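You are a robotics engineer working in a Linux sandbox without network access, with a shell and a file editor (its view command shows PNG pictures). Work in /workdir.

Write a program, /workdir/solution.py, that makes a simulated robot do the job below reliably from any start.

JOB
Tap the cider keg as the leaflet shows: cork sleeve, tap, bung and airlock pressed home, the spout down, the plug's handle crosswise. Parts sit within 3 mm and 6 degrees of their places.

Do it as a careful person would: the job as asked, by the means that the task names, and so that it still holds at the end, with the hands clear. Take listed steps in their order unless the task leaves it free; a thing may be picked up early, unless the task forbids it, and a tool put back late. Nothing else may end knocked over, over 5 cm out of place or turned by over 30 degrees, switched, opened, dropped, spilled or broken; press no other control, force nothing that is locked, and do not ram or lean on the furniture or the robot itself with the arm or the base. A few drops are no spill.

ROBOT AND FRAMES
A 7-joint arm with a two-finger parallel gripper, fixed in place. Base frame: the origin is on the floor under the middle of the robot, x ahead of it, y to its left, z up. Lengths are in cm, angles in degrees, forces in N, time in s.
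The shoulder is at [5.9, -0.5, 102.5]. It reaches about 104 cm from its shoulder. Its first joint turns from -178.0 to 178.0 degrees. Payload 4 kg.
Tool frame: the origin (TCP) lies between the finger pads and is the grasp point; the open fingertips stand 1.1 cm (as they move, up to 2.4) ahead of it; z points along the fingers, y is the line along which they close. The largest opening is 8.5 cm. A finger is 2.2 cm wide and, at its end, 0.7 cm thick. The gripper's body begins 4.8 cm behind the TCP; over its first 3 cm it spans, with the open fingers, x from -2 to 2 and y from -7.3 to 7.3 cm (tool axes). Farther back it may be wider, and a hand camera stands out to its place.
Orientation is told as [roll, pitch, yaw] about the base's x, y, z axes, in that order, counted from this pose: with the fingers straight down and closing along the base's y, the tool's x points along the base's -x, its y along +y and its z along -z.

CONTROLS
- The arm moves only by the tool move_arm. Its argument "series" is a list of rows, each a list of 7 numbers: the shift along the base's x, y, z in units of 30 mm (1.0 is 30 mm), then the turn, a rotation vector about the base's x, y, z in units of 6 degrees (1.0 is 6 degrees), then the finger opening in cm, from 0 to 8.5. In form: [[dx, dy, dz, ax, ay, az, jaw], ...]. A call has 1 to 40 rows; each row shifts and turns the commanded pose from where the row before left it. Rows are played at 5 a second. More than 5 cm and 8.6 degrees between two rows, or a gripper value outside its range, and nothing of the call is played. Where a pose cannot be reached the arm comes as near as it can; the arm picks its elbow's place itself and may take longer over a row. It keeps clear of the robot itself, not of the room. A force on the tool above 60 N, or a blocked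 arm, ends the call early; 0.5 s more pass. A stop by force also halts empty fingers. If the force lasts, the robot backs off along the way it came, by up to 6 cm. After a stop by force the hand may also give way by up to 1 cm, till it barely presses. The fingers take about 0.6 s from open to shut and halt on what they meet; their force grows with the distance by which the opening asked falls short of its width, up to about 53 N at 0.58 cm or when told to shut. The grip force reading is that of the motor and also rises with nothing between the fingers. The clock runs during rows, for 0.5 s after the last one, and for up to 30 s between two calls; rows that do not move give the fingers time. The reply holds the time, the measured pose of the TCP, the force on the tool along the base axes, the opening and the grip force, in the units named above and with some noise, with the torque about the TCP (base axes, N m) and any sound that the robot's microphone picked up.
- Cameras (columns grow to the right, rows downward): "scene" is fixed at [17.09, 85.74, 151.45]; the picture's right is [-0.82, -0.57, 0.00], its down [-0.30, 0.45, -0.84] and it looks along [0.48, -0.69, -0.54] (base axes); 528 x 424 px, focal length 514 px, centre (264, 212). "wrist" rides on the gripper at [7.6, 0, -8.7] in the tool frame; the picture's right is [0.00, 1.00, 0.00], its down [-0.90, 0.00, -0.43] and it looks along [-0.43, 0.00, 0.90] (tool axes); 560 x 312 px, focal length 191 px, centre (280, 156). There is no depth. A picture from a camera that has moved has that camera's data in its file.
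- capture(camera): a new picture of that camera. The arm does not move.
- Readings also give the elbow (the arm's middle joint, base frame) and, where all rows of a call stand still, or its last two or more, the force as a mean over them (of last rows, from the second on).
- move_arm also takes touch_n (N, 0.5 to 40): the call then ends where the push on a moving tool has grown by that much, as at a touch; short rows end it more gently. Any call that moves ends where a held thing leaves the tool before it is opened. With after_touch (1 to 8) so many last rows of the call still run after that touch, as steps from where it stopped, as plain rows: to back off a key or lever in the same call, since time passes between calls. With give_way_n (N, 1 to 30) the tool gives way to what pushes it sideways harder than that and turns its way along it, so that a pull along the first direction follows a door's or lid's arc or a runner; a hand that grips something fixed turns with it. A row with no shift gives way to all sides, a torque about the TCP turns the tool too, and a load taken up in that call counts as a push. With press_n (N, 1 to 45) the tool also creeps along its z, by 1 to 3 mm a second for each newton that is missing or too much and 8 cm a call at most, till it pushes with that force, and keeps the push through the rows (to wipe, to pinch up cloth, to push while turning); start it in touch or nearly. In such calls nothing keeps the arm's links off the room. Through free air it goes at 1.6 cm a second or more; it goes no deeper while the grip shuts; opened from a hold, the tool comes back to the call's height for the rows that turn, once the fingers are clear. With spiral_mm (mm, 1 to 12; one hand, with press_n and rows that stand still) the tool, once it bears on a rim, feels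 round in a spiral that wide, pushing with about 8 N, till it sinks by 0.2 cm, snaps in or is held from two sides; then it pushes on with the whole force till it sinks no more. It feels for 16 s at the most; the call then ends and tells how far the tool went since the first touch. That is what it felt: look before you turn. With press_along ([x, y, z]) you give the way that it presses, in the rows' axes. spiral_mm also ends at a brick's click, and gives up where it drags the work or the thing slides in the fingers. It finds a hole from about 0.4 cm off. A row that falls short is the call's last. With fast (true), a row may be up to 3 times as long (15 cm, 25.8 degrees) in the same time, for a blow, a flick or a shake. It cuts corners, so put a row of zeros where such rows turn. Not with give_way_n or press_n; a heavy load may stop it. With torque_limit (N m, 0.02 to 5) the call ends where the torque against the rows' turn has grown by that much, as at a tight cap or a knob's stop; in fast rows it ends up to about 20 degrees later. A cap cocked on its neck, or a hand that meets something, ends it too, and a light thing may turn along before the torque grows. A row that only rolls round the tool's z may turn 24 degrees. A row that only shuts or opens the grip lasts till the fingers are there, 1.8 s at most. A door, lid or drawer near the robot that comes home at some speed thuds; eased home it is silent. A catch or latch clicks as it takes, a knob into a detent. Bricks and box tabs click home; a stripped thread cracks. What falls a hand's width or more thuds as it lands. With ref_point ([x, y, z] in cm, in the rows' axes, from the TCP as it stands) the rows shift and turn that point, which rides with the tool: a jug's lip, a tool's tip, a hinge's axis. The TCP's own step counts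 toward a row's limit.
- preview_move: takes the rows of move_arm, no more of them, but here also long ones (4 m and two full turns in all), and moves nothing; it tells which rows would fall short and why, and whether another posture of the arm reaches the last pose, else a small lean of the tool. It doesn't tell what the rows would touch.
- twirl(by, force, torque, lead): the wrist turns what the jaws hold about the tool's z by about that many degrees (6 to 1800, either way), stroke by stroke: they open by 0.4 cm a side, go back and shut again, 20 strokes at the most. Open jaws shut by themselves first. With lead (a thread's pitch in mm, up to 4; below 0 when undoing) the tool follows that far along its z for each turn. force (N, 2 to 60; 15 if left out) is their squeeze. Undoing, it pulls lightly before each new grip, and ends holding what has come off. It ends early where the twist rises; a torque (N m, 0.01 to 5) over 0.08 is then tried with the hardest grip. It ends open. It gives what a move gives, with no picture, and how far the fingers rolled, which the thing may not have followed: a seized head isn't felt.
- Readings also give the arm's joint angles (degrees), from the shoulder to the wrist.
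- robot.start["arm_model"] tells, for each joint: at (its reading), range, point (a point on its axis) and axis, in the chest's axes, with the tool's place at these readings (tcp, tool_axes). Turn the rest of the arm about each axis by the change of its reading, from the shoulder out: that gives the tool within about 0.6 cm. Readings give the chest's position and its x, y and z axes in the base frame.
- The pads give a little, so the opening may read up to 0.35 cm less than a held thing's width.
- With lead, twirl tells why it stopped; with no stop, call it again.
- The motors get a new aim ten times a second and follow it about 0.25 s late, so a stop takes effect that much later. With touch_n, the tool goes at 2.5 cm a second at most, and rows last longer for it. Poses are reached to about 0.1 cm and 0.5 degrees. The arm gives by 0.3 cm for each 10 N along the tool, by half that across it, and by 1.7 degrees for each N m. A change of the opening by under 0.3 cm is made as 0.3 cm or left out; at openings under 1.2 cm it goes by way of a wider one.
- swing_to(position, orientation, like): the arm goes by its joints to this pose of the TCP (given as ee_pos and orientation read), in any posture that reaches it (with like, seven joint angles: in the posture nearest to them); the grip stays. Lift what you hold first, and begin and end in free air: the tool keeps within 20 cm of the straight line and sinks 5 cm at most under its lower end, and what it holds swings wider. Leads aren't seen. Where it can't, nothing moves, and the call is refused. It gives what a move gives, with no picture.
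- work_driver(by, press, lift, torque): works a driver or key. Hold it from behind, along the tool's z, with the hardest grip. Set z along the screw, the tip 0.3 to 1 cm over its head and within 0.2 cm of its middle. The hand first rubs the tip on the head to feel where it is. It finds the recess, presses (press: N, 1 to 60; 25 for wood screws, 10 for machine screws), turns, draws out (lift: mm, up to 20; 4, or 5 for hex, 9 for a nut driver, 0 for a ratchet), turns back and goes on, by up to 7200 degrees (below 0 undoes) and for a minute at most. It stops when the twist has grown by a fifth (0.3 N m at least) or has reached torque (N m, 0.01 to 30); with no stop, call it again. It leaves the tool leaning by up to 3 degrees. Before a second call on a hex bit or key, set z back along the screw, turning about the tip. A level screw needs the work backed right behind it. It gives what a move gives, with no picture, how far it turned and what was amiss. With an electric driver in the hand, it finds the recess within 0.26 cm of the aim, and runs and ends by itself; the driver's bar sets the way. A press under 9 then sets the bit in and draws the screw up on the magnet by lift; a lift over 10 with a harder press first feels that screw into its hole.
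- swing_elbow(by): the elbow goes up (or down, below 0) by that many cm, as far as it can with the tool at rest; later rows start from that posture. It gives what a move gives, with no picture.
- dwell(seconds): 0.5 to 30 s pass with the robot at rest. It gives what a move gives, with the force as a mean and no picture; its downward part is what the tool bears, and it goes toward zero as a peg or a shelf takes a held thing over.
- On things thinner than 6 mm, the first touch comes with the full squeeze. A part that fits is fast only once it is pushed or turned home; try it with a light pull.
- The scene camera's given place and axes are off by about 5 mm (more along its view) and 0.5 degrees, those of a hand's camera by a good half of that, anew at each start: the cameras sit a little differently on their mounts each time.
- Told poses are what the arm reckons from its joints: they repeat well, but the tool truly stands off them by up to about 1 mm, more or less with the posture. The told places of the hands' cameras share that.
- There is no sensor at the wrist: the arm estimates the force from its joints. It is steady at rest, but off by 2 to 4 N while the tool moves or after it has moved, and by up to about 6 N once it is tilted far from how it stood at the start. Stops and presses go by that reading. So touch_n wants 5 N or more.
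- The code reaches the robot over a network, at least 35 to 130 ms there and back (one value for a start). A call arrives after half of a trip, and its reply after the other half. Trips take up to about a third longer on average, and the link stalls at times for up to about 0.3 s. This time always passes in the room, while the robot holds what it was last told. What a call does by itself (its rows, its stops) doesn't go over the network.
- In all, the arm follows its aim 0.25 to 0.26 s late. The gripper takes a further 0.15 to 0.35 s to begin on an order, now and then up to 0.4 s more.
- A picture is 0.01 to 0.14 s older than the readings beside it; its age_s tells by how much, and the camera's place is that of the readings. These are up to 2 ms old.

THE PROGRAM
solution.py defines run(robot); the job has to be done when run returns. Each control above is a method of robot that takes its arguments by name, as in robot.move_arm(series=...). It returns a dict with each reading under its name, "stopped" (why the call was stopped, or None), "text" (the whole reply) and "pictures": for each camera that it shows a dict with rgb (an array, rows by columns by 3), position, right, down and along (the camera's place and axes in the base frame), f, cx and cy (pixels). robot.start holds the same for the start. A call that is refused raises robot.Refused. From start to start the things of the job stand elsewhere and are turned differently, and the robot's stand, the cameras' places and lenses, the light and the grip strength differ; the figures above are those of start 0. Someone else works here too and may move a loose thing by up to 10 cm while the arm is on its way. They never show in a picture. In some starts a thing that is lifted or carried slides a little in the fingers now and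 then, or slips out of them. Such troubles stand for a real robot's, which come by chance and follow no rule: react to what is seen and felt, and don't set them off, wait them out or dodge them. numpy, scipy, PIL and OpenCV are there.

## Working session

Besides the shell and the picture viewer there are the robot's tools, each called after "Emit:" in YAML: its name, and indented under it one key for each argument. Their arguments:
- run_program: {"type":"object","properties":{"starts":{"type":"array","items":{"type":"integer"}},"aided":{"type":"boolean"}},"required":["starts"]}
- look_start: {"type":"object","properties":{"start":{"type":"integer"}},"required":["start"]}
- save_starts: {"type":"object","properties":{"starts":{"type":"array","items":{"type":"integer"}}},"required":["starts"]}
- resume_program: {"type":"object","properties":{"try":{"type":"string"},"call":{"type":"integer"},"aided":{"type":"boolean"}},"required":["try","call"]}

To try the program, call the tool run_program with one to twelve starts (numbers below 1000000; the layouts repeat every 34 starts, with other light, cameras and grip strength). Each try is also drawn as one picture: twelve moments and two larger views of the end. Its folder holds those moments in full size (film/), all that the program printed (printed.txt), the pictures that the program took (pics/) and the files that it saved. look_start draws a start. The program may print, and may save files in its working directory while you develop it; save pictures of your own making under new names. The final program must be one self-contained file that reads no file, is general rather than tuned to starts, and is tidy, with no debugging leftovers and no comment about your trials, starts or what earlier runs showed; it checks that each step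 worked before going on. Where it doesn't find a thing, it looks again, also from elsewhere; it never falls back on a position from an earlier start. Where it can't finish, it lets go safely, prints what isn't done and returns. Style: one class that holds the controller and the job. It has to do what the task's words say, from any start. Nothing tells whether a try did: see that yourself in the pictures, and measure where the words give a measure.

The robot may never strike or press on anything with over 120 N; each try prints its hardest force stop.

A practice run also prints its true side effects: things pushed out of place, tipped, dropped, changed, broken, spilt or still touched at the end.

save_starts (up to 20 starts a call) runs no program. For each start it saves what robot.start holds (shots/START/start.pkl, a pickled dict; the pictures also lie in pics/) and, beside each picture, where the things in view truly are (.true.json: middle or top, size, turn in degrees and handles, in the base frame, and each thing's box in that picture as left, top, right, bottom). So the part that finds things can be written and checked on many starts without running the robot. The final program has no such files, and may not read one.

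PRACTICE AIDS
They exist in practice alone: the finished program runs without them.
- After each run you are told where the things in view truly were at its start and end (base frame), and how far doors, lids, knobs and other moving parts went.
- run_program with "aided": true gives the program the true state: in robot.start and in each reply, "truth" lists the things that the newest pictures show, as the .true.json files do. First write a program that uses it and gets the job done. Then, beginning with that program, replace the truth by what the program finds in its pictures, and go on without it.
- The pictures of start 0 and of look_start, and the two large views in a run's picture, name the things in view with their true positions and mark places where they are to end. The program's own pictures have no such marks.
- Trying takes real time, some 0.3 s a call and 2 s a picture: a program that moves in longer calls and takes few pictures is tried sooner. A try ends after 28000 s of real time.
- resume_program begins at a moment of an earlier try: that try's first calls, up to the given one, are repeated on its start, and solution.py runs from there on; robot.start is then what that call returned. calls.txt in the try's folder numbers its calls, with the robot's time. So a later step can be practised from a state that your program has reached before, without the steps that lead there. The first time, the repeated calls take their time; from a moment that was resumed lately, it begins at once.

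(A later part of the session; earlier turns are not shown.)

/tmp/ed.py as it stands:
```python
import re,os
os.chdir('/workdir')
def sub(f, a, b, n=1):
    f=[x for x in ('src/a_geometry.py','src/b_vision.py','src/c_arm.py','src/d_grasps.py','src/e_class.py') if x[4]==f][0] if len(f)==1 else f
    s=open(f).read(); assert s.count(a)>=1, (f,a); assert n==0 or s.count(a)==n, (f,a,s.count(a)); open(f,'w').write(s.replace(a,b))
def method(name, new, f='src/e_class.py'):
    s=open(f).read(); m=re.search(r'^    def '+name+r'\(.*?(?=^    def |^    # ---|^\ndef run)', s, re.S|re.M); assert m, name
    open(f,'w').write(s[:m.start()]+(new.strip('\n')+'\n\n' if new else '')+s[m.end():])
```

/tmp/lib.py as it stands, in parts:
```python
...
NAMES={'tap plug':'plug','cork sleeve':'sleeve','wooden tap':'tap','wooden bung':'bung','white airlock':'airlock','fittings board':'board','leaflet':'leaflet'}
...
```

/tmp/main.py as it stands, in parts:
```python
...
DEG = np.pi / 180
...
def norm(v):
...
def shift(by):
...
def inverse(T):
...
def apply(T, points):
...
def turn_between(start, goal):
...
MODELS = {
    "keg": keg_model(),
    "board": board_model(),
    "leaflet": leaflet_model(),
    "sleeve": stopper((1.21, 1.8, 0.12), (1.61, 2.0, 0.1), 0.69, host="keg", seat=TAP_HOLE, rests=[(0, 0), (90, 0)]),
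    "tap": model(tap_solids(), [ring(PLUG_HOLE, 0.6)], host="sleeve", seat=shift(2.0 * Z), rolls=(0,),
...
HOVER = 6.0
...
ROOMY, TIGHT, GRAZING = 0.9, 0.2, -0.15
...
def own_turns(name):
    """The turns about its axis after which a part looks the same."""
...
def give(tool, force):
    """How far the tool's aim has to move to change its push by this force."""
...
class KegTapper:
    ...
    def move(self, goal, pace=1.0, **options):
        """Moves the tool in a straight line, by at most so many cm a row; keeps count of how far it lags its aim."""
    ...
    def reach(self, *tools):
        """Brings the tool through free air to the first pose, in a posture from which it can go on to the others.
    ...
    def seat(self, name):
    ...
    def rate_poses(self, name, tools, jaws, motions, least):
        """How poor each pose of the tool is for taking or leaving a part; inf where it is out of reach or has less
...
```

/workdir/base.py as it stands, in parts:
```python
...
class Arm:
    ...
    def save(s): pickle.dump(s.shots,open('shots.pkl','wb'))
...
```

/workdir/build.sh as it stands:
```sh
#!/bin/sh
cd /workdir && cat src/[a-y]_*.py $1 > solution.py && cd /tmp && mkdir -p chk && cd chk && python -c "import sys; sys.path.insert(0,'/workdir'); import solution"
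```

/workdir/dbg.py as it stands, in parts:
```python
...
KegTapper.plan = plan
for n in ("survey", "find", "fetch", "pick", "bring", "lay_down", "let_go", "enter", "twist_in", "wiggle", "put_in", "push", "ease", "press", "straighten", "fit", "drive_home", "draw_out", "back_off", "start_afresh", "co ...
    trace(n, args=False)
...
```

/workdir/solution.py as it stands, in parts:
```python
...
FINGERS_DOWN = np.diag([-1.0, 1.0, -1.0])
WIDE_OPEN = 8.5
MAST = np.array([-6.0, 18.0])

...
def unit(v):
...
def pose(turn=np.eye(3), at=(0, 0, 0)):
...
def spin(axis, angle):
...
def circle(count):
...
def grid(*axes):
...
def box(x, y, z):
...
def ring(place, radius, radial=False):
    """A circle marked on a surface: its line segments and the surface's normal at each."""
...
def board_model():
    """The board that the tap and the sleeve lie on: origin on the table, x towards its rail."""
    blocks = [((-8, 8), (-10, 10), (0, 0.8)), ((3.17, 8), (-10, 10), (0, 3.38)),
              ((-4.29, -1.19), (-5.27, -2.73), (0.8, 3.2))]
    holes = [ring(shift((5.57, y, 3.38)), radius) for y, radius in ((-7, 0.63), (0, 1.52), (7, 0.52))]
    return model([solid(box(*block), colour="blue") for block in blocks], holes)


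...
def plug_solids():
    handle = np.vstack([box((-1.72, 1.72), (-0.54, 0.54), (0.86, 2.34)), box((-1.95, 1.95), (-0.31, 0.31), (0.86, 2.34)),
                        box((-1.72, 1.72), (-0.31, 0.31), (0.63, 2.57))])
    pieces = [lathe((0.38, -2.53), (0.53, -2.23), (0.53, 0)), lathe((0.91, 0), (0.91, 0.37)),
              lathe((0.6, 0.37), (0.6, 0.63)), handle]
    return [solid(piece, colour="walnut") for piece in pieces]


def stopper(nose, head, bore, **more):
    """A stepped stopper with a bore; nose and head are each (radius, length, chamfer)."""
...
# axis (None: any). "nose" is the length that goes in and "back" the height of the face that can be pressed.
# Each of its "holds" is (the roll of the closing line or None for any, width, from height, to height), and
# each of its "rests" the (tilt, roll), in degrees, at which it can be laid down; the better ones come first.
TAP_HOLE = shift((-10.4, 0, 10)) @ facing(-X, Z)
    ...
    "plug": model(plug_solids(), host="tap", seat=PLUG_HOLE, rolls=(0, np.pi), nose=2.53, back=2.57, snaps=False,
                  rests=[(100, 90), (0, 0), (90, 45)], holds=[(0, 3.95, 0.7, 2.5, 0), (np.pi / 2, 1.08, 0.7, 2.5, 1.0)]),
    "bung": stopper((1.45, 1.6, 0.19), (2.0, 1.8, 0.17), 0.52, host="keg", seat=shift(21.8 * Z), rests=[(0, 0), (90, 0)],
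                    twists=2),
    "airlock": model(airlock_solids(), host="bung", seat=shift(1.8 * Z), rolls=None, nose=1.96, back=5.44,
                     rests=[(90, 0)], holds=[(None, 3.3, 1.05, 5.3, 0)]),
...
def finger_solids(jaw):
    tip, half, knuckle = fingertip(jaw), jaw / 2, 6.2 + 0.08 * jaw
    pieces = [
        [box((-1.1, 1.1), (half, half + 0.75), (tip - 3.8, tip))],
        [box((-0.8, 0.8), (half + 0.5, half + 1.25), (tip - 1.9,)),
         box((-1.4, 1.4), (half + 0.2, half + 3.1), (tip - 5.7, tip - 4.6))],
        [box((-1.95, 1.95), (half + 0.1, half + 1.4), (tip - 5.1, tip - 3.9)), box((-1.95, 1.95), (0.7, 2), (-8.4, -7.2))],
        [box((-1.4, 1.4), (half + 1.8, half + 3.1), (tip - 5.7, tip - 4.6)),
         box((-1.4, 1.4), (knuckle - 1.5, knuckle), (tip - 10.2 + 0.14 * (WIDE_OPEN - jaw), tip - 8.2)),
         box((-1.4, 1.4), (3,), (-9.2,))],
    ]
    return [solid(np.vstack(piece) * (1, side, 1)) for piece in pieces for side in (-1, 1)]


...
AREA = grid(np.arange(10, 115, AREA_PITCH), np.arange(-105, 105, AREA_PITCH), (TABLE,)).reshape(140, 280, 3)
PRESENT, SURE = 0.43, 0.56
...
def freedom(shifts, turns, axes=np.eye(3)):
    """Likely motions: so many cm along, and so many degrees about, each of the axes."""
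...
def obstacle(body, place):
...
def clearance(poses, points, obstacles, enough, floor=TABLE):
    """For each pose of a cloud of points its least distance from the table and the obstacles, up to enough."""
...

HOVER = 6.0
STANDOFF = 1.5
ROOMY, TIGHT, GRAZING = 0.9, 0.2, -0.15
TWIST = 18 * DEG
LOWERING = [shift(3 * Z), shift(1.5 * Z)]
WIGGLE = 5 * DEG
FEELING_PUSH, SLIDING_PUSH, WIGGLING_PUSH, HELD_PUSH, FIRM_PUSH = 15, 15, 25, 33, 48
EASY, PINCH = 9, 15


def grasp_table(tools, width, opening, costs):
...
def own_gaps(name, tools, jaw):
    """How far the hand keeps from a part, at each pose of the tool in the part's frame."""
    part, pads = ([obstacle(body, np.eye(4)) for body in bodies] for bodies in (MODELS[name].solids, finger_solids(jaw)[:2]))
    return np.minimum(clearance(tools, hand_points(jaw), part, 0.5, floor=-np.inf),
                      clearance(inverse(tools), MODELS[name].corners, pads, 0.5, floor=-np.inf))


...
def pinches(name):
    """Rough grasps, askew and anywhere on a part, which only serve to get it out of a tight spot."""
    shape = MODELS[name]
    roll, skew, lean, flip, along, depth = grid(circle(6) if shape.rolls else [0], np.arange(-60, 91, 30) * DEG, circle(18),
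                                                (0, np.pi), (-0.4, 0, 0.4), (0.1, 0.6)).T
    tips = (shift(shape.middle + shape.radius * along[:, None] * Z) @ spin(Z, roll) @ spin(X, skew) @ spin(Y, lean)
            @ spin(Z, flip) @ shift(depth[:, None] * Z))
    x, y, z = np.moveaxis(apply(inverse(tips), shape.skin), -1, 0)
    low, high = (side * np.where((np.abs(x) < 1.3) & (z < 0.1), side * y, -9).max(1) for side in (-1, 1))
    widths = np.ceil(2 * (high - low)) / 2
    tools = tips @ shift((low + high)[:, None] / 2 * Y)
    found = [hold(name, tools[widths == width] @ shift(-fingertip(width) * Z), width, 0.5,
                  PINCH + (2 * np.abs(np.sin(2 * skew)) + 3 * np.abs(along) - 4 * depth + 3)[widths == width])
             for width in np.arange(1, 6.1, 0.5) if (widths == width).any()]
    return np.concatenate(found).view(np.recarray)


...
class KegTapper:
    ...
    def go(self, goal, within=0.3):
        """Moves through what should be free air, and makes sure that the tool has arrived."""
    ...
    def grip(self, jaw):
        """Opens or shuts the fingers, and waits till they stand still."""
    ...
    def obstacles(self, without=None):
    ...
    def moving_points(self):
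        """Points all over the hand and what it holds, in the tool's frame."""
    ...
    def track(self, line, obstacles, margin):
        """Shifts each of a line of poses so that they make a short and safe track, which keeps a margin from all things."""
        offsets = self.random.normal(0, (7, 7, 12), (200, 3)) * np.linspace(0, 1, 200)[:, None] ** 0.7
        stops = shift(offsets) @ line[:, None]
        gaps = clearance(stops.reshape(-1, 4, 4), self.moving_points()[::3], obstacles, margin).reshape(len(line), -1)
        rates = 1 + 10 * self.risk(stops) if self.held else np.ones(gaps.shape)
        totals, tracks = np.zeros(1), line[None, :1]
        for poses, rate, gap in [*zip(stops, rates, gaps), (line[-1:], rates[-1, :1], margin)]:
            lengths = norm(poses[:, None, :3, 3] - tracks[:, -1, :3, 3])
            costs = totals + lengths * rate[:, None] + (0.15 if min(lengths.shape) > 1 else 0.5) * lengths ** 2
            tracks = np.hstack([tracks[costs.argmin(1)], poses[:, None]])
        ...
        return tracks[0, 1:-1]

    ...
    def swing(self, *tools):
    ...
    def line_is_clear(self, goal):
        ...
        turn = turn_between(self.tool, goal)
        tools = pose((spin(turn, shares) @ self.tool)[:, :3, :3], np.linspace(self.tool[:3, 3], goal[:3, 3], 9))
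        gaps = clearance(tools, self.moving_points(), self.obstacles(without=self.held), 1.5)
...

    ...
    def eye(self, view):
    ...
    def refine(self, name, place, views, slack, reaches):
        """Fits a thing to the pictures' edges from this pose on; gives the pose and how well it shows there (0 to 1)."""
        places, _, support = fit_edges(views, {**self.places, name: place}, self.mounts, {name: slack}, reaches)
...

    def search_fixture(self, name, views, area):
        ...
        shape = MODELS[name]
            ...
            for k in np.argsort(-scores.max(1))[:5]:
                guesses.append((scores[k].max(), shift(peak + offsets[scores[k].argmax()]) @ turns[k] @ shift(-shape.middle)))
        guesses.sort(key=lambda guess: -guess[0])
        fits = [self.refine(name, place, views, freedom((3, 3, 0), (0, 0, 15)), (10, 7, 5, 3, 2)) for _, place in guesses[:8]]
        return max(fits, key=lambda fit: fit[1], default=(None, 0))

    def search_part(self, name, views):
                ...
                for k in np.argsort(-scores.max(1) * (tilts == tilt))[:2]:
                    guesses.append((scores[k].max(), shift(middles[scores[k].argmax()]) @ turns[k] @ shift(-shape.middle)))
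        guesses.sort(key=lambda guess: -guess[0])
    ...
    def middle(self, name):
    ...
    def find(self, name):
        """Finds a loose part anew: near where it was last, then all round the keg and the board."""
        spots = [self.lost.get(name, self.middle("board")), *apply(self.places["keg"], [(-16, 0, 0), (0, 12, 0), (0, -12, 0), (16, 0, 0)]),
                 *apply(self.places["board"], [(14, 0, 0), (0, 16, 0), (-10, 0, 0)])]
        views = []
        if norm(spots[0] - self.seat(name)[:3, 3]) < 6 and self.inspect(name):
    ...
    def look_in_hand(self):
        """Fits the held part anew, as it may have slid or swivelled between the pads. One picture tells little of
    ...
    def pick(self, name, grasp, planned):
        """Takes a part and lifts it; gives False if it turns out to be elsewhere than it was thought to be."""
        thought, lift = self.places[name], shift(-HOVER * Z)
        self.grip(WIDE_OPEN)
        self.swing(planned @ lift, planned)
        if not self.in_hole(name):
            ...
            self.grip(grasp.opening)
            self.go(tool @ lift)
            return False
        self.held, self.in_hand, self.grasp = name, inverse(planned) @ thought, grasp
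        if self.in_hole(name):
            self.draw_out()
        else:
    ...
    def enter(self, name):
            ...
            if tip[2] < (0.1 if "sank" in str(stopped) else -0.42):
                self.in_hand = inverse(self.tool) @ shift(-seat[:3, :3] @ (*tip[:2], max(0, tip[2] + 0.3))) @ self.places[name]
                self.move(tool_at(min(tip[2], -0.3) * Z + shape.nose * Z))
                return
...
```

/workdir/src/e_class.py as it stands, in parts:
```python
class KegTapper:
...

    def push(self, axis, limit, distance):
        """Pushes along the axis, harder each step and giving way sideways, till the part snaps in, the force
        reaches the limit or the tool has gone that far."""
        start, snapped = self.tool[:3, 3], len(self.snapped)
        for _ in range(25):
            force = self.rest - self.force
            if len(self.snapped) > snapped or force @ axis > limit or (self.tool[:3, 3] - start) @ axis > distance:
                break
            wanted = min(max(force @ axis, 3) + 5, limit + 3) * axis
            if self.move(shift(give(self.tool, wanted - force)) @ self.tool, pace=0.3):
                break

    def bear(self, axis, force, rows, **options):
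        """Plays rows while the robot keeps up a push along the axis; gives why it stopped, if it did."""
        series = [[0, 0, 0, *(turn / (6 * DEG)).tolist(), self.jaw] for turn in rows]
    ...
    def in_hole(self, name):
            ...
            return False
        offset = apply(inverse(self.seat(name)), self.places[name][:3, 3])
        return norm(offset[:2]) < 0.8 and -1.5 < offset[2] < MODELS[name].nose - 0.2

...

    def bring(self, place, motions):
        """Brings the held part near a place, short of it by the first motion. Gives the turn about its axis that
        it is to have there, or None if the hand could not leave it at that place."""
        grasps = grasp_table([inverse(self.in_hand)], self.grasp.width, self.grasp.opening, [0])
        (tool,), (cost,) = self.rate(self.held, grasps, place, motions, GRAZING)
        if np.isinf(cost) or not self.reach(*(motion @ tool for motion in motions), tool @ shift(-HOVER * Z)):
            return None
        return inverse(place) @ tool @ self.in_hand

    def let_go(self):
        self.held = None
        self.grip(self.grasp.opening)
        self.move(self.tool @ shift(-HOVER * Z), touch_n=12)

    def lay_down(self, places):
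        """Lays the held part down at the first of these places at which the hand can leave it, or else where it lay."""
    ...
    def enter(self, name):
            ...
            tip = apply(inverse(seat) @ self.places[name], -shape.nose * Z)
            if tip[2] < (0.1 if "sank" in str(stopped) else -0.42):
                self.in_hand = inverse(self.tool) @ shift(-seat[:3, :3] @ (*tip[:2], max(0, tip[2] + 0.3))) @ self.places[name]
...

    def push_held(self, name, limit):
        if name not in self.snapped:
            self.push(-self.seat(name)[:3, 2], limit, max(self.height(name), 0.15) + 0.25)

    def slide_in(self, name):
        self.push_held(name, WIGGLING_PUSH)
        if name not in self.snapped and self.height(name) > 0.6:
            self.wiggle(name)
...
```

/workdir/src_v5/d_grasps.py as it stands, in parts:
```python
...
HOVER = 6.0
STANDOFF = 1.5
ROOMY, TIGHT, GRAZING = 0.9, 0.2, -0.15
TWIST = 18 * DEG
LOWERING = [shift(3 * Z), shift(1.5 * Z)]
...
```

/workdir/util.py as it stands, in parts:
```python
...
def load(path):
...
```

```bash
cd /tmp; cat > e3.py <<'EOF'
from ed import *
method('bring','''
    def bring(self, place, motions):
        """Brings the held part near a place, short of it by the first motion. Gives the turn about its axis that
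        it is to have there, or None if the hand could not leave it at that place."""
        tools = place @ own_turns(self.held) @ inverse(self.in_hand)
        costs = self.rate_poses(self.held, tools, (self.grasp.width, self.grasp.opening), motions, GRAZING)
        for _ in range(3):
            tool = tools[costs.argmin()]
            if np.isinf(costs).all():
                break
            if self.reach(*(motion @ tool for motion in motions), tool @ shift(-HOVER * Z)):
                return inverse(place) @ tool @ self.in_hand
            costs[norm(turn_between(tools, tool)) < 25 * DEG] = np.inf
        return None
''')
method('push','''
    def push(self, axis, limit, distance):
        """Pushes along the axis, harder each step and giving way sideways, till the part snaps in, the force
        reaches the limit or the tool has gone that far or astray."""
        start, snapped = self.tool[:3, 3], len(self.snapped)
        for _ in range(25):
            force, moved = self.rest - self.force, self.tool[:3, 3] - start
            if (len(self.snapped) > snapped or force @ axis > limit or moved @ axis > distance
                    or norm(np.cross(moved, axis)) > ASTRAY):
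                break
            wanted = min(max(force @ axis, 3) + 5, limit + 3) * axis
            if self.move(shift(give(self.tool, wanted - force)) @ self.tool, pace=0.3):
                break
''')
method('height','''
    def offset(self, name):
        return apply(inverse(self.seat(name)), self.places[name][:3, 3])

    def height(self, name):
        """How far a part stands out of its seat."""
        return self.offset(name)[2]
''')
sub('e','''        offset = apply(inverse(self.seat(name)), self.places[name][:3, 3])
        return norm(offset[:2]) < 0.8 and -1.5 < offset[2] < MODELS[name].nose - 0.2''','''        return norm(self.offset(name)[:2]) < ASTRAY and -1.5 < self.height(name) < MODELS[name].nose - 0.2''')
method('push_held','''
    def push_held(self, name, limit):
        if name not in self.snapped:
            self.push(-self.seat(name)[:3, 2], limit, max(self.height(name), 0.15) + 0.25)
        if name not in self.snapped and norm(self.offset(name)[:2]) > ASTRAY:
            raise RuntimeError(f"the {name} has missed its hole")
''')
sub('e','''            if tip[2] < (0.1 if "sank" in str(stopped) else -0.42):''','''            if tip[2] < (0.1 if "sank" in str(stopped) else -0.42) and norm(tip[:2]) < 0.95:''')
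sub('d','STANDOFF = 1.5\n','STANDOFF = 1.5\nASTRAY = 0.8\n')
EOF
python e3.py; cd /workdir; cat src/b_vision.py; awk 'length>120{print FILENAME":"FNR": "length}' src/*.py
```

```text
# ---------------------------------------------------------------- pictures

AREA_PITCH = 0.75
AREA = grid(np.arange(10, 115, AREA_PITCH), np.arange(-105, 105, AREA_PITCH), (TABLE,)).reshape(140, 280, 3)
PRESENT, SURE = 0.43, 0.56
GAMMA = 1.5


def inside(mask):
    """How far each place of AREA lies inside a mask."""
    return cv2.distanceTransform(mask, cv2.DIST_L2, 5) * AREA_PITCH


def colour_maps(rgb):
    """For each material, how surely each pixel shows it (-1 to 1), judged against the green table top."""
    logs = np.log(cv2.GaussianBlur(rgb.astype(np.float32), (0, 0), 0.6) + 6)
    red, light, blue = logs[..., 0] - logs[..., 1], logs[..., 1], logs[..., 2] - logs[..., 1]
    greenness = np.where((red < 0.2) & (light > 3.8), -np.maximum(red - 0.1, blue) - red - blue, -1)
    table = greenness >= np.percentile(greenness, 92)
    for _ in range(4):
        middle = [np.median(channel[table]) for channel in (red, blue, light)]
        distance = np.hypot(red - middle[0], blue - middle[1]) + (light <= 3.8)
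        table = distance <= max(0.07, distance.min())
    red, blue, light = red - middle[0], blue - middle[1], light - middle[2]

    def all_of(*tests):
        return np.clip(np.minimum.reduce(tests), -1, 1).astype(np.float32)

    green = all_of((0.11 - np.abs(red)) / 0.04, (0.15 - np.abs(blue)) / 0.05, (0.16 - red - blue) / 0.06,
                   (light + 1.2) / 0.2)
    return {
        "table": green,
        "paper": -green,
        "wood": all_of((red - 0.17) / 0.06, (0.95 - red) / 0.2, (red - blue - 0.25) / 0.1, (light + 1.4) / 0.3),
        "walnut": all_of((red - 0.2) / 0.08, (red - blue - 0.15) / 0.1, (-0.35 - light) / 0.2),
        "white": all_of((red + blue - 0.13) / 0.06, (0.35 - red) / 0.1, (blue - 0.02) / 0.05, (light + 0.7) / 0.2),
        "red": all_of((red - 0.75) / 0.15, (blue + 0.1) / 0.15),
        "blue": all_of((blue - red - 0.13) / 0.08, (-0.4 - light) / 0.2),
    }


def new_view(camera, picture, tool, jaw):
    axes = facing(np.array(picture["along"], float), np.array(picture["down"], float))
    rgb = np.asarray(picture["rgb"])
    return Record(camera=camera, told=shift(picture["position"]) @ axes, f=picture["f"], size=rgb.shape[1::-1],
                  centre=np.array([picture["cx"], picture["cy"]]) - 0.5, colours=colour_maps(rgb),
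                  tones=cv2.GaussianBlur((rgb.astype(np.float32) / 128) ** GAMMA, (0, 0), 0.5), tool=tool,
                  hand=finger_solids(jaw) + [PALM] + (WRIST if camera == "scene" else []))


def project(view, points):
    """Pixels of points in the camera's frame; what is behind the camera lands outside the picture."""
    ahead = points[..., 2:] > 0.5
    return np.where(ahead, points[..., :2] / np.where(ahead, points[..., 2:], 1) * view.f + view.centre, -1e3)


def sample(image, pixels, method=cv2.INTER_LINEAR):
    pixels = pixels.astype(np.float32)
    return cv2.remap(image, pixels[..., 0], pixels[..., 1], method)


def blocked(body, place, eye, points, grow):
    """Which points a solid, grown by so much, hides from the eye."""
    local = inverse(place)
    eye, planes = apply(local, eye), body.planes
    rate = (apply(local, points) - eye) @ planes[:, :3].T
    with np.errstate(divide="ignore", invalid="ignore"):
        crossing = (grow - planes[:, 3] - planes[:, :3] @ eye) / rate
    enter, leave = np.where(rate < 0, crossing, -9).max(1), np.where(rate > 0, crossing, 9).min(1)
    return (enter < leave) & (enter < 1) & (leave > 0)


def may_hide(body, place, eye, spot):
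    """Whether a solid lies on the eye's side of a spot."""
    planes = body.planes @ inverse(place)
    parting = planes[(planes @ np.r_[spot, 1]).argmax()]
    return parting @ np.r_[eye, 1] < 0


def silhouette(view, eye, placed_solids):
    """The pixels that these solids cover."""
    mask = np.zeros(view.size[::-1], np.uint8)
    along = np.linspace(0, 1, 12)[:, None, None]
    for body, place in placed_solids:
        points = apply(inverse(eye) @ place, np.vstack(along * body.edges[:, 0] + (1 - along) * body.edges[:, 1]))
        pixels = project(view, points[points[:, 2] > 1])
        if len(pixels) > 2:
            cv2.fillConvexPoly(mask, cv2.convexHull(np.round(pixels).astype(np.int32)), 1)
    return cv2.dilate(mask, np.ones((3, 3), np.uint8)) > 0


# ---------------------------------------------------------------- finding shapes by their colour

def lying_turns(name):
    """The ways in which a loose part may stand, lie or lean, and the tilt of its axis in each."""
    rolls = {"tap": circle(4), "plug": circle(8)[:4]}.get(name, [0])
    yaws, tilts, rolls = grid(circle(24), np.array((0, 65, 90, 115, 180)) * DEG, rolls).T
    turns = spin(Z, yaws) @ spin(Y, tilts) @ spin(Z, rolls)
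    looks = turns[:, :3, :3].reshape(-1, 9) if MODELS[name].rolls else turns[:, :3, 2]
    different = np.unique(looks.round(2) + 0.0, axis=0, return_index=True)[1]
    return turns[different], tilts[different]


def stencils(shape, turns, sight):
    """A square of probe points across a line of sight, and for each colour and turn of the shape the
    weights that compare the probes inside its outline with those just outside."""
    across = facing(sight, Y + 0.37 * X)[:3, :2]
    cells = 26 if shape.radius < 20 else 40
    cell = 2.5 * shape.radius / cells
    probes = (grid(np.arange(cells), np.arange(cells))[:, ::-1] - (cells - 1) / 2) * cell @ across.T
    colours = sorted({body.colour for body in shape.painted if body.colour})
    weights = {colour: np.zeros((len(turns), cells * cells), np.float32) for colour in colours}
    for k, turn in enumerate(turns[:, :3, :3]):
        paint = np.zeros((cells, cells), np.uint8)
        turned = [((body.corners - shape.middle) @ turn.T, body.colour) for body in shape.painted]
        for corners, colour in sorted(turned, key=lambda item: -(item[0] @ sight).max()):
            flat = corners @ across / (1 + corners @ sight / (sight @ sight))[:, None] / cell + (cells - 1) / 2
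            flat -= 0.5 * unit(flat - flat.mean(0))
            cv2.fillConvexPoly(paint, cv2.convexHull(np.round(flat * 16).astype(np.int32)),
                               colours.index(colour) + 1 if colour else 9, shift=4)
        for number, colour in enumerate(colours, 1):
            inside = (paint == number).astype(np.uint8)
            around = (cv2.dilate(inside, np.ones((5, 5), np.uint8)) > inside) & (paint != 9)
            weights[colour][k] = (inside / max(inside.sum(), 25) - around / max(around.sum(), 25)).ravel()
    return probes, {colour: w / (2 * len(colours)) for colour, w in weights.items()}


def colour_match(shape, turns, middles, sights):
    """How well (-1 to 1) the shape shows for each turn and each place of its middle. A sight is a view,
    its camera's pose and the mask of the pixels that count."""
    score, counted = 0, 0.3
    for view, eye, valid in sights:
        probes, weights = stencils(shape, turns, middles.mean(0) - eye[:3, 3])
        local = inverse(eye)
        pixels = project(view, apply(local, middles)[:, None] + probes @ local[:3, :3].T)
        seen = sample(valid, pixels)
        for colour, weight in weights.items():
            score = score + weight @ (sample(view.colours[colour], pixels) * seen).T
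            counted = counted + np.abs(weight) @ seen.T
    return score / counted


def colour_peaks(colour, size, places, sights, count):
    """The places at which the views agree best on a patch of this colour and size."""
    total, counted = np.zeros(len(places)), 0.5
    for view, eye, valid in sights:
        points = apply(inverse(eye), places)
        blur = max(1.0, 0.25 * size * view.f / np.median(norm(points)))
        maps = cv2.GaussianBlur(np.dstack([(view.colours[colour] + 1) / 2 * valid, valid]), (0, 0), blur)
        found = np.vstack([sample(maps, pixels[None])[0] for pixels in np.array_split(project(view, points), 8)])
        total, counted = total + found[:, 0], counted + found[:, 1]
    strength, peaks = total / counted, []
    while len(peaks) < count and strength.max() > 0.02:
        peaks.append(places[strength.argmax()])
        strength[norm(places[:, :2] - peaks[-1][:2]) < 0.75 * size] = 0
    return peaks


# ---------------------------------------------------------------- fitting shapes to edges

def contour(shape, eye, gap):
    """Points, about this angle apart, on the lines of a shape that an eye in its frame sees, and their tangents."""
    lines, on_solid = [], 0
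    for body in shape.solids:
        left, right = (planes[:, :3] @ eye + planes[:, 3] > 0 for planes in (body.left, body.right))
        lines.append(body.edges[(left != right) | (left & right & body.sharp)])
        on_solid += len(lines[-1])
    for segments, normals in shape.marks:
        lines.append(segments[(unit(eye - segments[:, 0]) * normals).sum(1) > 0.25])
    start, end = np.vstack(lines).swapaxes(0, 1)
    lengths = norm(unit(start - eye) - unit(end - eye)) / gap
    reached = np.cumsum(lengths)
    steps = np.arange(0.5, reached[-1])
    line = np.searchsorted(reached, steps)
    points = end[line] + ((reached[line] - steps) / lengths[line])[:, None] * (start - end)[line]
    visible = np.ones(len(points), bool)
    for body in shape.solids:
        visible &= (line >= on_solid) | ~blocked(body, np.eye(4), eye, points, -0.04)
    return points[visible], unit(end - start)[line][visible]


def nearest_edges(view, pixels, normals, reach):
    """How far along its normal each pixel is from an edge of the picture, and how clear that edge is (0 to 1)."""
    steps = np.arange(-reach - 1.5, reach + 1.6, 0.5)
    line = pixels[:, None] + steps[:, None] * normals[:, None]
    aside = (normals[:, ::-1] * (1, -1))[:, None]
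    tones = sum(sample(view.tones, line + k * aside, cv2.INTER_CUBIC) for k in (-1, 0, 1)) / 3
    level = np.maximum(tones, 0).mean((1, 2)) ** (1 / GAMMA) + 0.03
    change = 43 * norm(tones[:, 2:] - tones[:, :-2]) / level[:, None]
    before, here, after, steps = change[:, :-2], change[:, 1:-1], change[:, 2:], steps[2:-2]
    merit = np.where((here >= after) & (here > before), np.minimum(here, 40) * np.exp(-1.4 * (steps / reach) ** 2), 0)
    best = np.arange(len(merit)), merit.argmax(1)
    before, here, after = before[best], here[best], after[best]
    offset = steps[best[1]] + np.clip(0.25 * (before - after) / np.minimum(before - 2 * here + after, -1e-6), -0.5, 0.5)
    return offset, np.clip((here - 4) / 16, 0, 1) * (merit[best] > 0)


def edge_errors(view, eye, name, places, reach):
    """Compares a thing's lines with a picture's edges: the errors in pixels, their weights, and how they
    change with a small motion of the thing (in its frame) and of the camera (in its frame)."""
    shape, relative = MODELS[name], inverse(eye) @ places[name]
    points, tangents = contour(shape, inverse(relative)[:3, 3], (2.5 if name in PARTS else 5) / view.f)
    pixels = project(view, apply(relative, points))
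    keep = ((pixels > reach + 3) & (pixels < np.array(view.size) - reach - 4)).all(1)
    others = [(body, place, 0.05) for other, place in places.items() if other != name for body in MODELS[other].bulk]
    for body, place, grow in others + [(body, view.tool, 0.15) for body in view.hand]:
        if keep.any():
            keep[keep] = ~blocked(body, place, eye[:3, 3], apply(places[name], points[keep]), grow)
    if keep.sum() < 3:
        return None
    points, pixels = points[keep], pixels[keep]
    seen = apply(relative, points)
    across = np.cross(seen, tangents[keep] @ relative[:3, :3].T)
    across /= np.maximum(norm(across[:, :2]), 1e-9)[:, None]
    offset, weight = nearest_edges(view, pixels, across[:, :2], reach)
    gain = across * view.f / seen[:, 2:]
    own = gain @ relative[:3, :3]
    return Record(offset=offset, weight=weight, pixels=pixels,
                  by_thing=np.hstack([own, np.cross(points - shape.middle, own)]),
                  by_camera=-np.hstack([gain, np.cross(seen, gain)]))


def fit_edges(views, places, mounts, slack, reaches):
    """Moves things and camera mounts till the things' lines lie on the pictures' edges.

    slack gives, for each thing or camera to be fitted, a 6 x n matrix of the motions that are likely.
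    Returns the new places and mounts, and for each thing the share of its lines that found an edge."""
    start, now = {**places, **mounts}, {**places, **mounts}
    ends = np.cumsum([0] + [motions.shape[1] for motions in slack.values()])
    columns = {name: slice(a, b) for name, a, b in zip(slack, ends, ends[1:])}
    amounts, support = np.zeros(ends[-1]), {}
    for reach in reaches:
        rows, errors, weights, owners = [np.zeros((0, ends[-1]))], [[]], [[]], []
        for view, name in product(views, [name for name in slack if name in places]):
            found = edge_errors(view, view.told @ now[view.camera], name, {key: now[key] for key in places}, reach)
            if found:
                rows.append(np.zeros((len(found.offset), ends[-1])))
                rows[-1][:, columns[name]] = found.by_thing @ slack[name]
                if view.camera in slack:
                    rows[-1][:, columns[view.camera]] = found.by_camera @ slack[view.camera]
                errors.append(found.offset)
                weights.append(found.weight)
                owners += [name] * len(found.offset)
        rows, errors, weights = np.vstack(rows), np.concatenate(errors), np.concatenate(weights)
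        step = np.zeros(ends[-1])
        for _ in range(8):
            trust = weights / (1 + ((errors - rows @ step) / (0.25 * reach)) ** 2) / (0.4 * reach) ** 2
            step = np.linalg.solve(rows.T * trust @ rows + np.eye(ends[-1]), rows.T @ (trust * errors) - amounts)
        amounts += step
        hits = np.minimum(2 * weights, 1) * (np.abs(errors - rows @ step) < 0.9)
        for name, motions in slack.items():
            middle = MODELS[name].middle if name in places else np.zeros(3)
            now[name] = start[name] @ shift(middle) @ twist(motions @ amounts[columns[name]]) @ shift(-middle)
            mine = [owner == name for owner in owners]
            support[name] = hits[mine].sum() / (sum(mine) + 5)
    return {name: now[name] for name in places}, {name: now[name] for name in mounts}, support


def freedom(shifts, turns, axes=np.eye(3)):
    """Likely motions: so many cm along, and so many degrees about, each of the axes."""
    return np.kron(np.eye(2), axes) * np.r_[np.broadcast_to(shifts, 3), np.broadcast_to(turns, 3) * DEG]
src/a_geometry.py:201: 121
src/a_geometry.py:239: 121
src/a_geometry.py:240: 121
src/a_geometry.py:260: 123
src/d_grasps.py:29: 125
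src/d_grasps.py:84: 124
src/e_class.py:129: 124
src/e_class.py:180: 121
src/e_class.py:240: 121
src/e_class.py:257: 126
src/e_class.py:259: 126
src/e_class.py:277: 123
src/e_class.py:364: 139
src/e_class.py:625: 127
```

```bash
cd /tmp; export OMP_NUM_THREADS=1; cat > t_moved.py <<'EOF'
from lib import *
for f in sorted(glob.glob('/workdir/runs/0[23]*/all.pkl')):
    if int(f.split('/')[-2][:3])<26: continue
    A=pickle.load(open(f,'rb')); last={}; touched=set(); out=[]
    for s in A['shots']:
        if s.get('held'): touched.add(s['held'])
        for t in s['truth'] or []:
            n=NAMES[t['name']]; c=np.array(t['centre'])
            if n in last and n not in touched and norm(c-last[n])>0.8: out.append('%s %s @%s'%(n,(c-last[n]).round(1),s.get('call')))
            last[n]=c
    if out: print(f.split('/')[-2],out)
EOF
python t_moved.py; grep -n "pick sleeve" -B3 -A14 /workdir/runs/035_start49/log.txt | head -30 | cut -c1-160
```

```text
026_start41 ['bung [7.  1.8 0. ] @461']
026_start42 ['sleeve [-0.5 -2.2 -0.1] @34']
027_start56 ['bung [0.6 5.3 0. ] @172']
027_start63 ['sleeve [-0.9 -1.1  0. ] @40', 'bung [1.7 2.9 0.1] @229']
035_start49 ['sleeve [ 3.  -0.3 -0.1] @38']
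035_start94 ['board [-1.7 -0.5  0. ] @235']
34-  > put_in sleeve @23 t36
35-    > fetch sleeve @23 t36
36-      plan sleeve w3.2 o4.6 c2.2 z [ 0.24 -0.08 -0.97] rests 0 [] cpu 10
37:      > pick sleeve @23 t36
38-        #28 picture wrist no 6
39-        #29 [45.67  5.07 84.  ] w4.64 f [ 0.65 -0.65 -0.3 ]   
40-        #30 [46.7   4.7  80.15] w4.61 f [-0.8  1.6  0.1]   
41-        #31 [47.2   4.58 78.28] w4.61 f [-0.3  1.1  1. ]   
42-        #32 [47.22  4.59 78.31] w0.00 f [-0.29  1.07  0.88]   
43-        #33 [47.22  4.59 78.31] w4.64 f [-0.3   1.06  0.9 ]   
44-        #34 [45.79  5.04 84.17] w4.64 f [ 0.5 -0.2 -0.4]   
45-      < pick False cpu 0.2
46-      > find sleeve @34 t84
47-        #35 [45.8   5.01 84.03] w8.51 f [ 0.3   1.07 -0.3 ]   
48-        #38 picture wrist no 7
49-        #39 picture scene no 8
50-        > search_part sleeve @39 t90
51-        < search_part (<[52.46  4.14 76.34] z[-1.   -0.03  0.03] y[ 0.03 -1.    0.03]>, 0.79) cpu 1.6
--
54-        > search_part sleeve @44 t102
55-        < search_part (<[52.47  4.11 76.35] z[-1.   -0.02  0.04] y[ 0.02 -0.99  0.15]>, 0.80) cpu 2.5
56-      plan sleeve w3.2 o4.6 c2.2 z [ 0.22  0.11 -0.97] rests 0 [] cpu 8
57:      > pick sleeve @44 t102
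58-        #54 picture wrist no 11
59-        #55 [48.87  3.25 84.02] w4.64 f [0.36 1.58 0.64]   
60-        #56 [49.65  3.6  80.16] w4.64 f [0.8 0.  1.4]   
61-        #57 [50.16  3.76 78.13] w4.64 f [-0.8  0.6 -0.4]   
62-        #58 [50.2   3.74 78.17] w3.04 f [-1.23  0.5   1.35]   
63-        #59 [50.2   3.74 78.17] w3.04 f [-1.35  0.44  1.72]   
64-        #60 [48.85  3.12 84.1 ] w3.04 f [ 0.1  0.2 -1.3]   
```

```bash
cd /workdir/runs; grep -n "#190 " -A75 035_start94/log.txt | grep -v "search_part\|picture scene" | cut -c1-170 | head -50
```

```text
202:        #190 [54.42 40.8  85.43] w0.00 f [ 0.3  0.  -0.8] the held thing left the tool; the commanded pose i  
203-        RAISE the airlock has slipped out of the fingers
204-      RAISE the airlock has slipped out of the fingers
205-    RAISE the airlock has slipped out of the fingers
206-  > put_in airlock @190 t394
207-    > fetch airlock @190 t394
208-      > find airlock @190 t394
209-        #191 [54.43 40.77 85.41] w8.48 f [ 0.35 -0.06 -0.87]   
210-        #194 picture wrist no 28
214-        #199 picture wrist no 30
218-        #206 picture wrist no 32
222-        #213 picture wrist no 34
226-        #219 picture wrist no 36
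231-      plan airlock w3.3 o4.7 c0.0 z [ 0.87  0.01 -0.5 ] rests 28 [-0.91  0.4   0.  ] cpu 13
232-      > pick airlock @221 t434
233-        #228 picture wrist no 39
234-        #229 [48.67 48.47 80.73] w4.68 f [ 0.95  0.08 -0.89]   
235-        #230 [52.32 48.58 78.62] w4.68 f [-0.2  0.2 -0.9]   
236-        #231 [53.98 48.55 77.7 ] w4.68 f [-0.3  0.8 -2.2]   
237-        #232 [53.96 48.56 77.71] w3.16 f [-0.31  0.74 -2.15]   
238-        #233 [53.96 48.56 77.71] w3.16 f [-0.29  0.7  -2.07]   
239-        #234 [48.74 48.48 80.7 ] w3.16 f [ 2.3  0.2 -2.5]   
240-        #235 picture wrist no 40
241-        in hand airlock shift [-0.   0.1 -0. ] turn [-0.  0. -0.] None err [ 0.03 -0.01 -0.09]
242-      < pick True cpu 0.4
243-      > lay_down @235 t472
244-        > bring @235 t472
245-          #236 [50.64 43.43 87.19] w0.00 f [ 0.   0.5 -2.9] the held thing left the tool; the commanded pose i  
246-          RAISE the airlock has slipped out of the fingers
247-        RAISE the airlock has slipped out of the fingers
248-      RAISE the airlock has slipped out of the fingers
249-    RAISE the airlock has slipped out of the fingers
250-  > put_in airlock @236 t478
251-    > fetch airlock @236 t478
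252-      > find airlock @236 t478
253-        #237 [50.64 43.45 87.21] w8.48 f [ 0.03  0.59 -2.87]   
254-        #241 picture wrist no 41
258-        #251 picture wrist no 43
262-      plan airlock w3.3 o4.7 c0.4 z [ 0.46 -0.11 -0.88] rests 0 [] cpu 9
263-      > pick airlock @252 t508
264-        #255 picture wrist no 45
265-        #256 [57.95 42.67 82.6 ] w4.72 f [ 1.26  0.26 -1.34]   
266-        #257 [59.89 42.2  78.98] w4.68 f [-0.3  0.2 -0.1]   
267-        #258 [60.72 41.97 77.17] w4.68 f [ 0.  -0.1 -1.7]   
268-        #259 [60.73 42.   77.25] w3.35 f [-0.49  0.33 -2.66]   
269-        #260 [60.73 42.   77.25] w3.35 f [-0.54  0.45 -2.93]   
270-        #261 [58.03 42.64 82.52] w3.35 f [ 0.9  1.4 -2. ]   
271-        #262 picture wrist no 46
272-        in hand airlock shift [-0.08 -0.02  0.21] turn [ 0.94 -8.84 -1.23] None err [ 0.01 -0.06  0.24]
273-      < pick True cpu 1.7
```

```bash
cd /tmp; python - <<'EOF'
import pickle,numpy as np
from lib import *
from PIL import Image
A=pickle.load(open('/workdir/runs/035_start94/all.pkl','rb')); S=A['shots']
ims=[np.asarray(S[i]['picture']['rgb']) for i in (36,39,40,41)]
Image.fromarray(np.vstack([np.hstack(ims[:2]),np.hstack(ims[2:])])).save('/tmp/o.png')
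for i in (36,39,40,41): print([(NAMES[t['name']],t['centre'],t.get('tilt')) for t in S[i]['truth'] if NAMES[t['name']] in('airlock','board')])
EOF
```

```text
[('airlock', [54.7, 48.6, 77.7], 180), ('board', [41.6, 42.2, 75.7], 0)]
[('airlock', [54.7, 48.6, 77.7], 180), ('board', [41.6, 42.2, 75.7], 0)]
[('airlock', [49.5, 48.4, 80.7], 180), ('board', [39.9, 41.7, 75.7], 0)]
[('airlock', [63.1, 41.7, 75.6], 88), ('board', [39.9, 41.7, 75.7], 0)]
```

View /tmp/o.png

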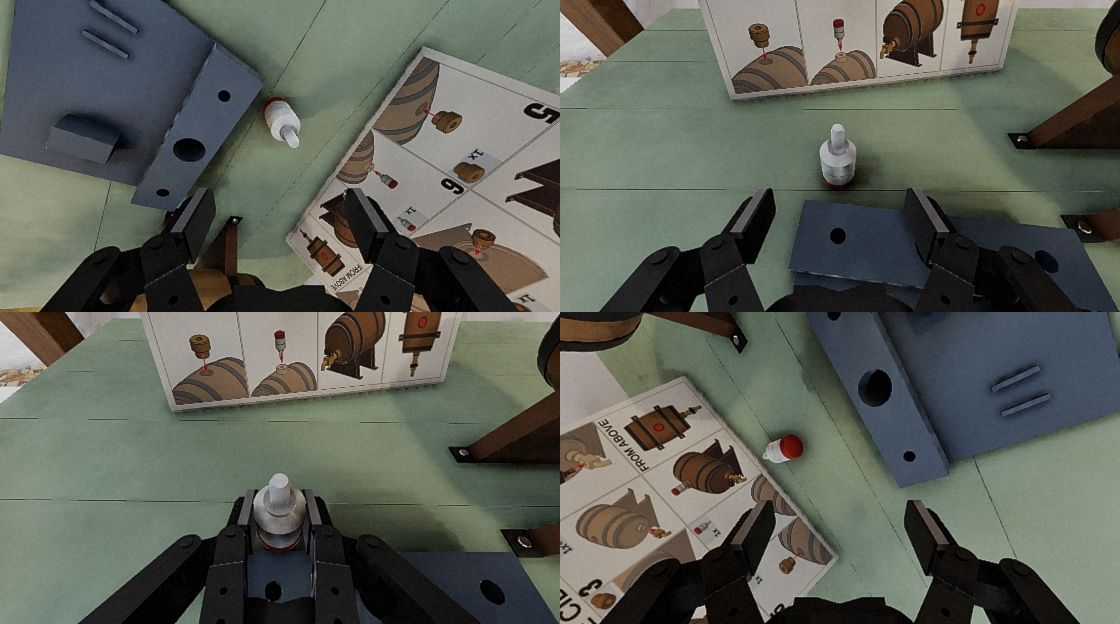

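```bash
cd /tmp; cat > e4.py <<'EOF'
from ed import *
sub('e','''        else:
            self.go(tool @ lift)
        self.look_in_hand()
        return True
''','''        else:
            self.lift()
        self.look_in_hand()
        return True

    def lift(self):
        """Lifts the held part back the way that the hand came, or more steeply if it would drag over something."""
        ways = HOVER * unit(np.linspace(-self.tool[:3, 2], Z, 4))
        tools = shift(np.linspace(ways / 4, ways, 4)) @ self.tool
        gaps = clearance(tools.reshape(-1, 4, 4), self.moving_points(), self.obstacles(without=self.held), 0.3)
        self.go(tools[-1, gaps.reshape(4, -1).min(0).argmax()])
''')
sub('e','''        thought, lift = self.places[name], shift(-HOVER * Z)
        self.grip(WIDE_OPEN)
        self.swing(planned @ lift, planned)''','''        thought, back = self.places[name], shift(-HOVER * Z)
        self.grip(WIDE_OPEN)
        self.swing(planned @ back, planned)''')
sub('e','''            self.go(tool @ lift)
            return False''','''            self.go(tool @ back)
            return False''')
# long lines
sub('a','''    holes = [ring(shift((5.57''','''    holes = [ring(shift((5.57''')
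sub('a','''    handle = np.vstack([box((-1.72, 1.72), (-0.54, 0.54), (0.86, 2.34)), box((-1.95, 1.95), (-0.31, 0.31), (0.86, 2.34)),
                        box((-1.72, 1.72), (-0.31, 0.31), (0.63, 2.57))])''','''    handle = np.vstack([box((-1.72, 1.72), (-0.54, 0.54), (0.86, 2.34)),
                        box((-1.95, 1.95), (-0.31, 0.31), (0.86, 2.34)),
                        box((-1.72, 1.72), (-0.31, 0.31), (0.63, 2.57))])''')
sub('a','''                  rests=[(100, 90), (0, 0), (90, 45)], holds=[(0, 3.95, 0.7, 2.5, 0), (np.pi / 2, 1.08, 0.7, 2.5, 1.0)]),
    "bung": stopper((1.45, 1.6, 0.19), (2.0, 1.8, 0.17), 0.52, host="keg", seat=shift(21.8 * Z), rests=[(0, 0), (90, 0)],
                    twists=2),''','''                  rests=[(100, 90), (0, 0), (90, 45)],
                  holds=[(0, 3.95, 0.7, 2.5, 0), (np.pi / 2, 1.08, 0.7, 2.5, 1.0)]),
    "bung": stopper((1.45, 1.6, 0.19), (2.0, 1.8, 0.17), 0.52, host="keg", seat=shift(21.8 * Z), twists=2,
                    rests=[(0, 0), (90, 0)]),''')
sub('a','''        [box((-1.95, 1.95), (half + 0.1, half + 1.4), (tip - 5.1, tip - 3.9)), box((-1.95, 1.95), (0.7, 2), (-8.4, -7.2))],''','''        [box((-1.95, 1.95), (half + 0.1, half + 1.4), (tip - 5.1, tip - 3.9)),
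         box((-1.95, 1.95), (0.7, 2), (-8.4, -7.2))],''')
sub('a','''# Each of its "holds" is (the roll of the closing line or None for any, width, from height, to height), and
# each of its "rests" the (tilt, roll), in degrees, at which it can be laid down; the better ones come first.''','''# It "snaps" if it is heard to go home, and "twists" tells how many small turns either way may help it bite.
# Each of its "holds" is a pair of faces: (the roll of the closing line or None for any, width, from height,
# to height, half breadth). Each of its "rests" is a (tilt, roll), in degrees, at which it can be laid down.
# The better holds and rests come first.''')
sub('a','''WIDE_OPEN = 8.5
MAST = np.array([-6.0, 18.0])''','''WIDE_OPEN = 8.5
MAST = np.array([-6.0, 18.0])  # the post beside the arm''')
sub('d','''    part, pads = ([obstacle(body, np.eye(4)) for body in bodies] for bodies in (MODELS[name].solids, finger_solids(jaw)[:2]))
''','''    part = [obstacle(body, np.eye(4)) for body in MODELS[name].solids]
    pads = [obstacle(body, np.eye(4)) for body in finger_solids(jaw)[:2]]
''')
sub('d','''    roll, skew, lean, flip, along, depth = grid(circle(6) if shape.rolls else [0], np.arange(-60, 91, 30) * DEG, circle(18),
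                                                (0, np.pi), (-0.4, 0, 0.4), (0.1, 0.6)).T''','''    roll, skew, lean, flip, along, depth = grid(circle(6) if shape.rolls else [0], np.arange(-60, 91, 30) * DEG,
                                                circle(18), (0, np.pi), (-0.4, 0, 0.4), (0.1, 0.6)).T''')
sub('d','''HOVER = 6.0
STANDOFF = 1.5
ASTRAY = 0.8
ROOMY, TIGHT, GRAZING = 0.9, 0.2, -0.15
TWIST = 18 * DEG
LOWERING = [shift(3 * Z), shift(1.5 * Z)]
WIGGLE = 5 * DEG
FEELING_PUSH, SLIDING_PUSH, WIGGLING_PUSH, HELD_PUSH, FIRM_PUSH = 15, 15, 25, 33, 48
EASY, PINCH = 9, 15
''','''HOVER = 6.0  # how far back the hand waits before and after a grasp
STANDOFF = 1.5  # how far before its hole a part's tip waits
ASTRAY = 0.8  # a part this far aside is not in its hole
ROOMY, TIGHT, GRAZING = 0.9, 0.2, -0.15  # gaps between the hand and other things
TWIST, WIGGLE = 18 * DEG, 5 * DEG
LOWERING = [shift(3 * Z), shift(1.5 * Z)]
FEELING_PUSH, SLIDING_PUSH, WIGGLING_PUSH, HELD_PUSH, FIRM_PUSH = 15, 15, 25, 33, 48
EASY, PINCH = 9, 15  # the cost of a plan that needs no bettering, and the least cost of a rough grasp
''')
sub('b','''AREA_PITCH = 0.75
''','''AREA_PITCH = 0.75  # AREA is a grid of places, at the table's height, that the arm could reach
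''')
sub('b','''PRESENT, SURE = 0.43, 0.56
''','''PRESENT, SURE = 0.43, 0.56  # how well a part has to show in its seat, and on the table
''')
sub('e','''        """Shifts each of a line of poses so that they make a short and safe track, which keeps a margin from all things."""''','''        """Shifts each of a line of poses so that they make a short, safe track with a margin from all things."""''')
sub('e','''        tools = pose((spin(turn, shares) @ self.tool)[:, :3, :3], np.linspace(self.tool[:3, 3], goal[:3, 3], 9))''','''        tools = pose((spin(turn, shares) @ self.tool)[:, :3, :3], np.linspace(self.tool, goal, 9)[:, :3, 3])''')
sub('e','''        """Fits a thing to the pictures' edges from this pose on; gives the pose and how well it shows there (0 to 1)."""''','''        """Fits a thing to the pictures' edges from this pose on; gives the pose and how well it shows (0 to 1)."""''')
sub('e','''                guesses.append((scores[k].max(), shift(peak + offsets[scores[k].argmax()]) @ turns[k] @ shift(-shape.middle)))
        guesses.sort(key=lambda guess: -guess[0])
        fits = [self.refine(name, place, views, freedom((3, 3, 0), (0, 0, 15)), (10, 7, 5, 3, 2)) for _, place in guesses[:8]]''','''                middle = peak + offsets[scores[k].argmax()]
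                guesses.append((scores[k].max(), shift(middle) @ turns[k] @ shift(-shape.middle)))
        guesses.sort(key=lambda guess: -guess[0])
        flat = freedom((3, 3, 0), (0, 0, 15))
        fits = [self.refine(name, place, views, flat, (10, 7, 5, 3, 2)) for _, place in guesses[:8]]''')
sub('e','''                    guesses.append((scores[k].max(), shift(middles[scores[k].argmax()]) @ turns[k] @ shift(-shape.middle)))''','''                    middle = middles[scores[k].argmax()]
                    guesses.append((scores[k].max(), shift(middle) @ turns[k] @ shift(-shape.middle)))''')
sub('e','''        spots = [self.lost.get(name, self.middle("board")), *apply(self.places["keg"], [(-16, 0, 0), (0, 12, 0), (0, -12, 0), (16, 0, 0)]),
''','''        spots = [self.lost.get(name, self.middle("board")),
                 *apply(self.places["keg"], [(-16, 0, 0), (0, 12, 0), (0, -12, 0), (16, 0, 0)]),
''')
sub('e','''                self.in_hand = inverse(self.tool) @ shift(-seat[:3, :3] @ (*tip[:2], max(0, tip[2] + 0.3))) @ self.places[name]
''','''                error = seat[:3, :3] @ (*tip[:2], max(0, tip[2] + 0.3))
                self.in_hand = inverse(self.tool) @ shift(-error) @ self.places[name]
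''')
EOF
python e4.py; cd /workdir; awk 'length>120{print FILENAME":"FNR": "$0}' src/*.py; sed -i 's/"press", "straighten"/"press", "lift", "straighten"/' dbg.py; ./build.sh dbg.py && echo ok; python -m pyflakes solution.py 2>&1 | head
```

```text
src/e_class.py:180:         """Goes to a posture, or to its pose in a straight line if the robot refuses that; gives whether it got there."""
ok
python3.13: No module named pyflakes
```

```bash
cd /tmp; python - <<'EOF'
from ed import *
sub('e','"""Goes to a posture, or to its pose in a straight line if the robot refuses that; gives whether it got there."""','"""Goes to a posture, or straight to its pose if the robot refuses that; gives whether it got there."""')
EOF
cd /workdir; ./build.sh dbg.py && echo ok
```

```text
ok
```

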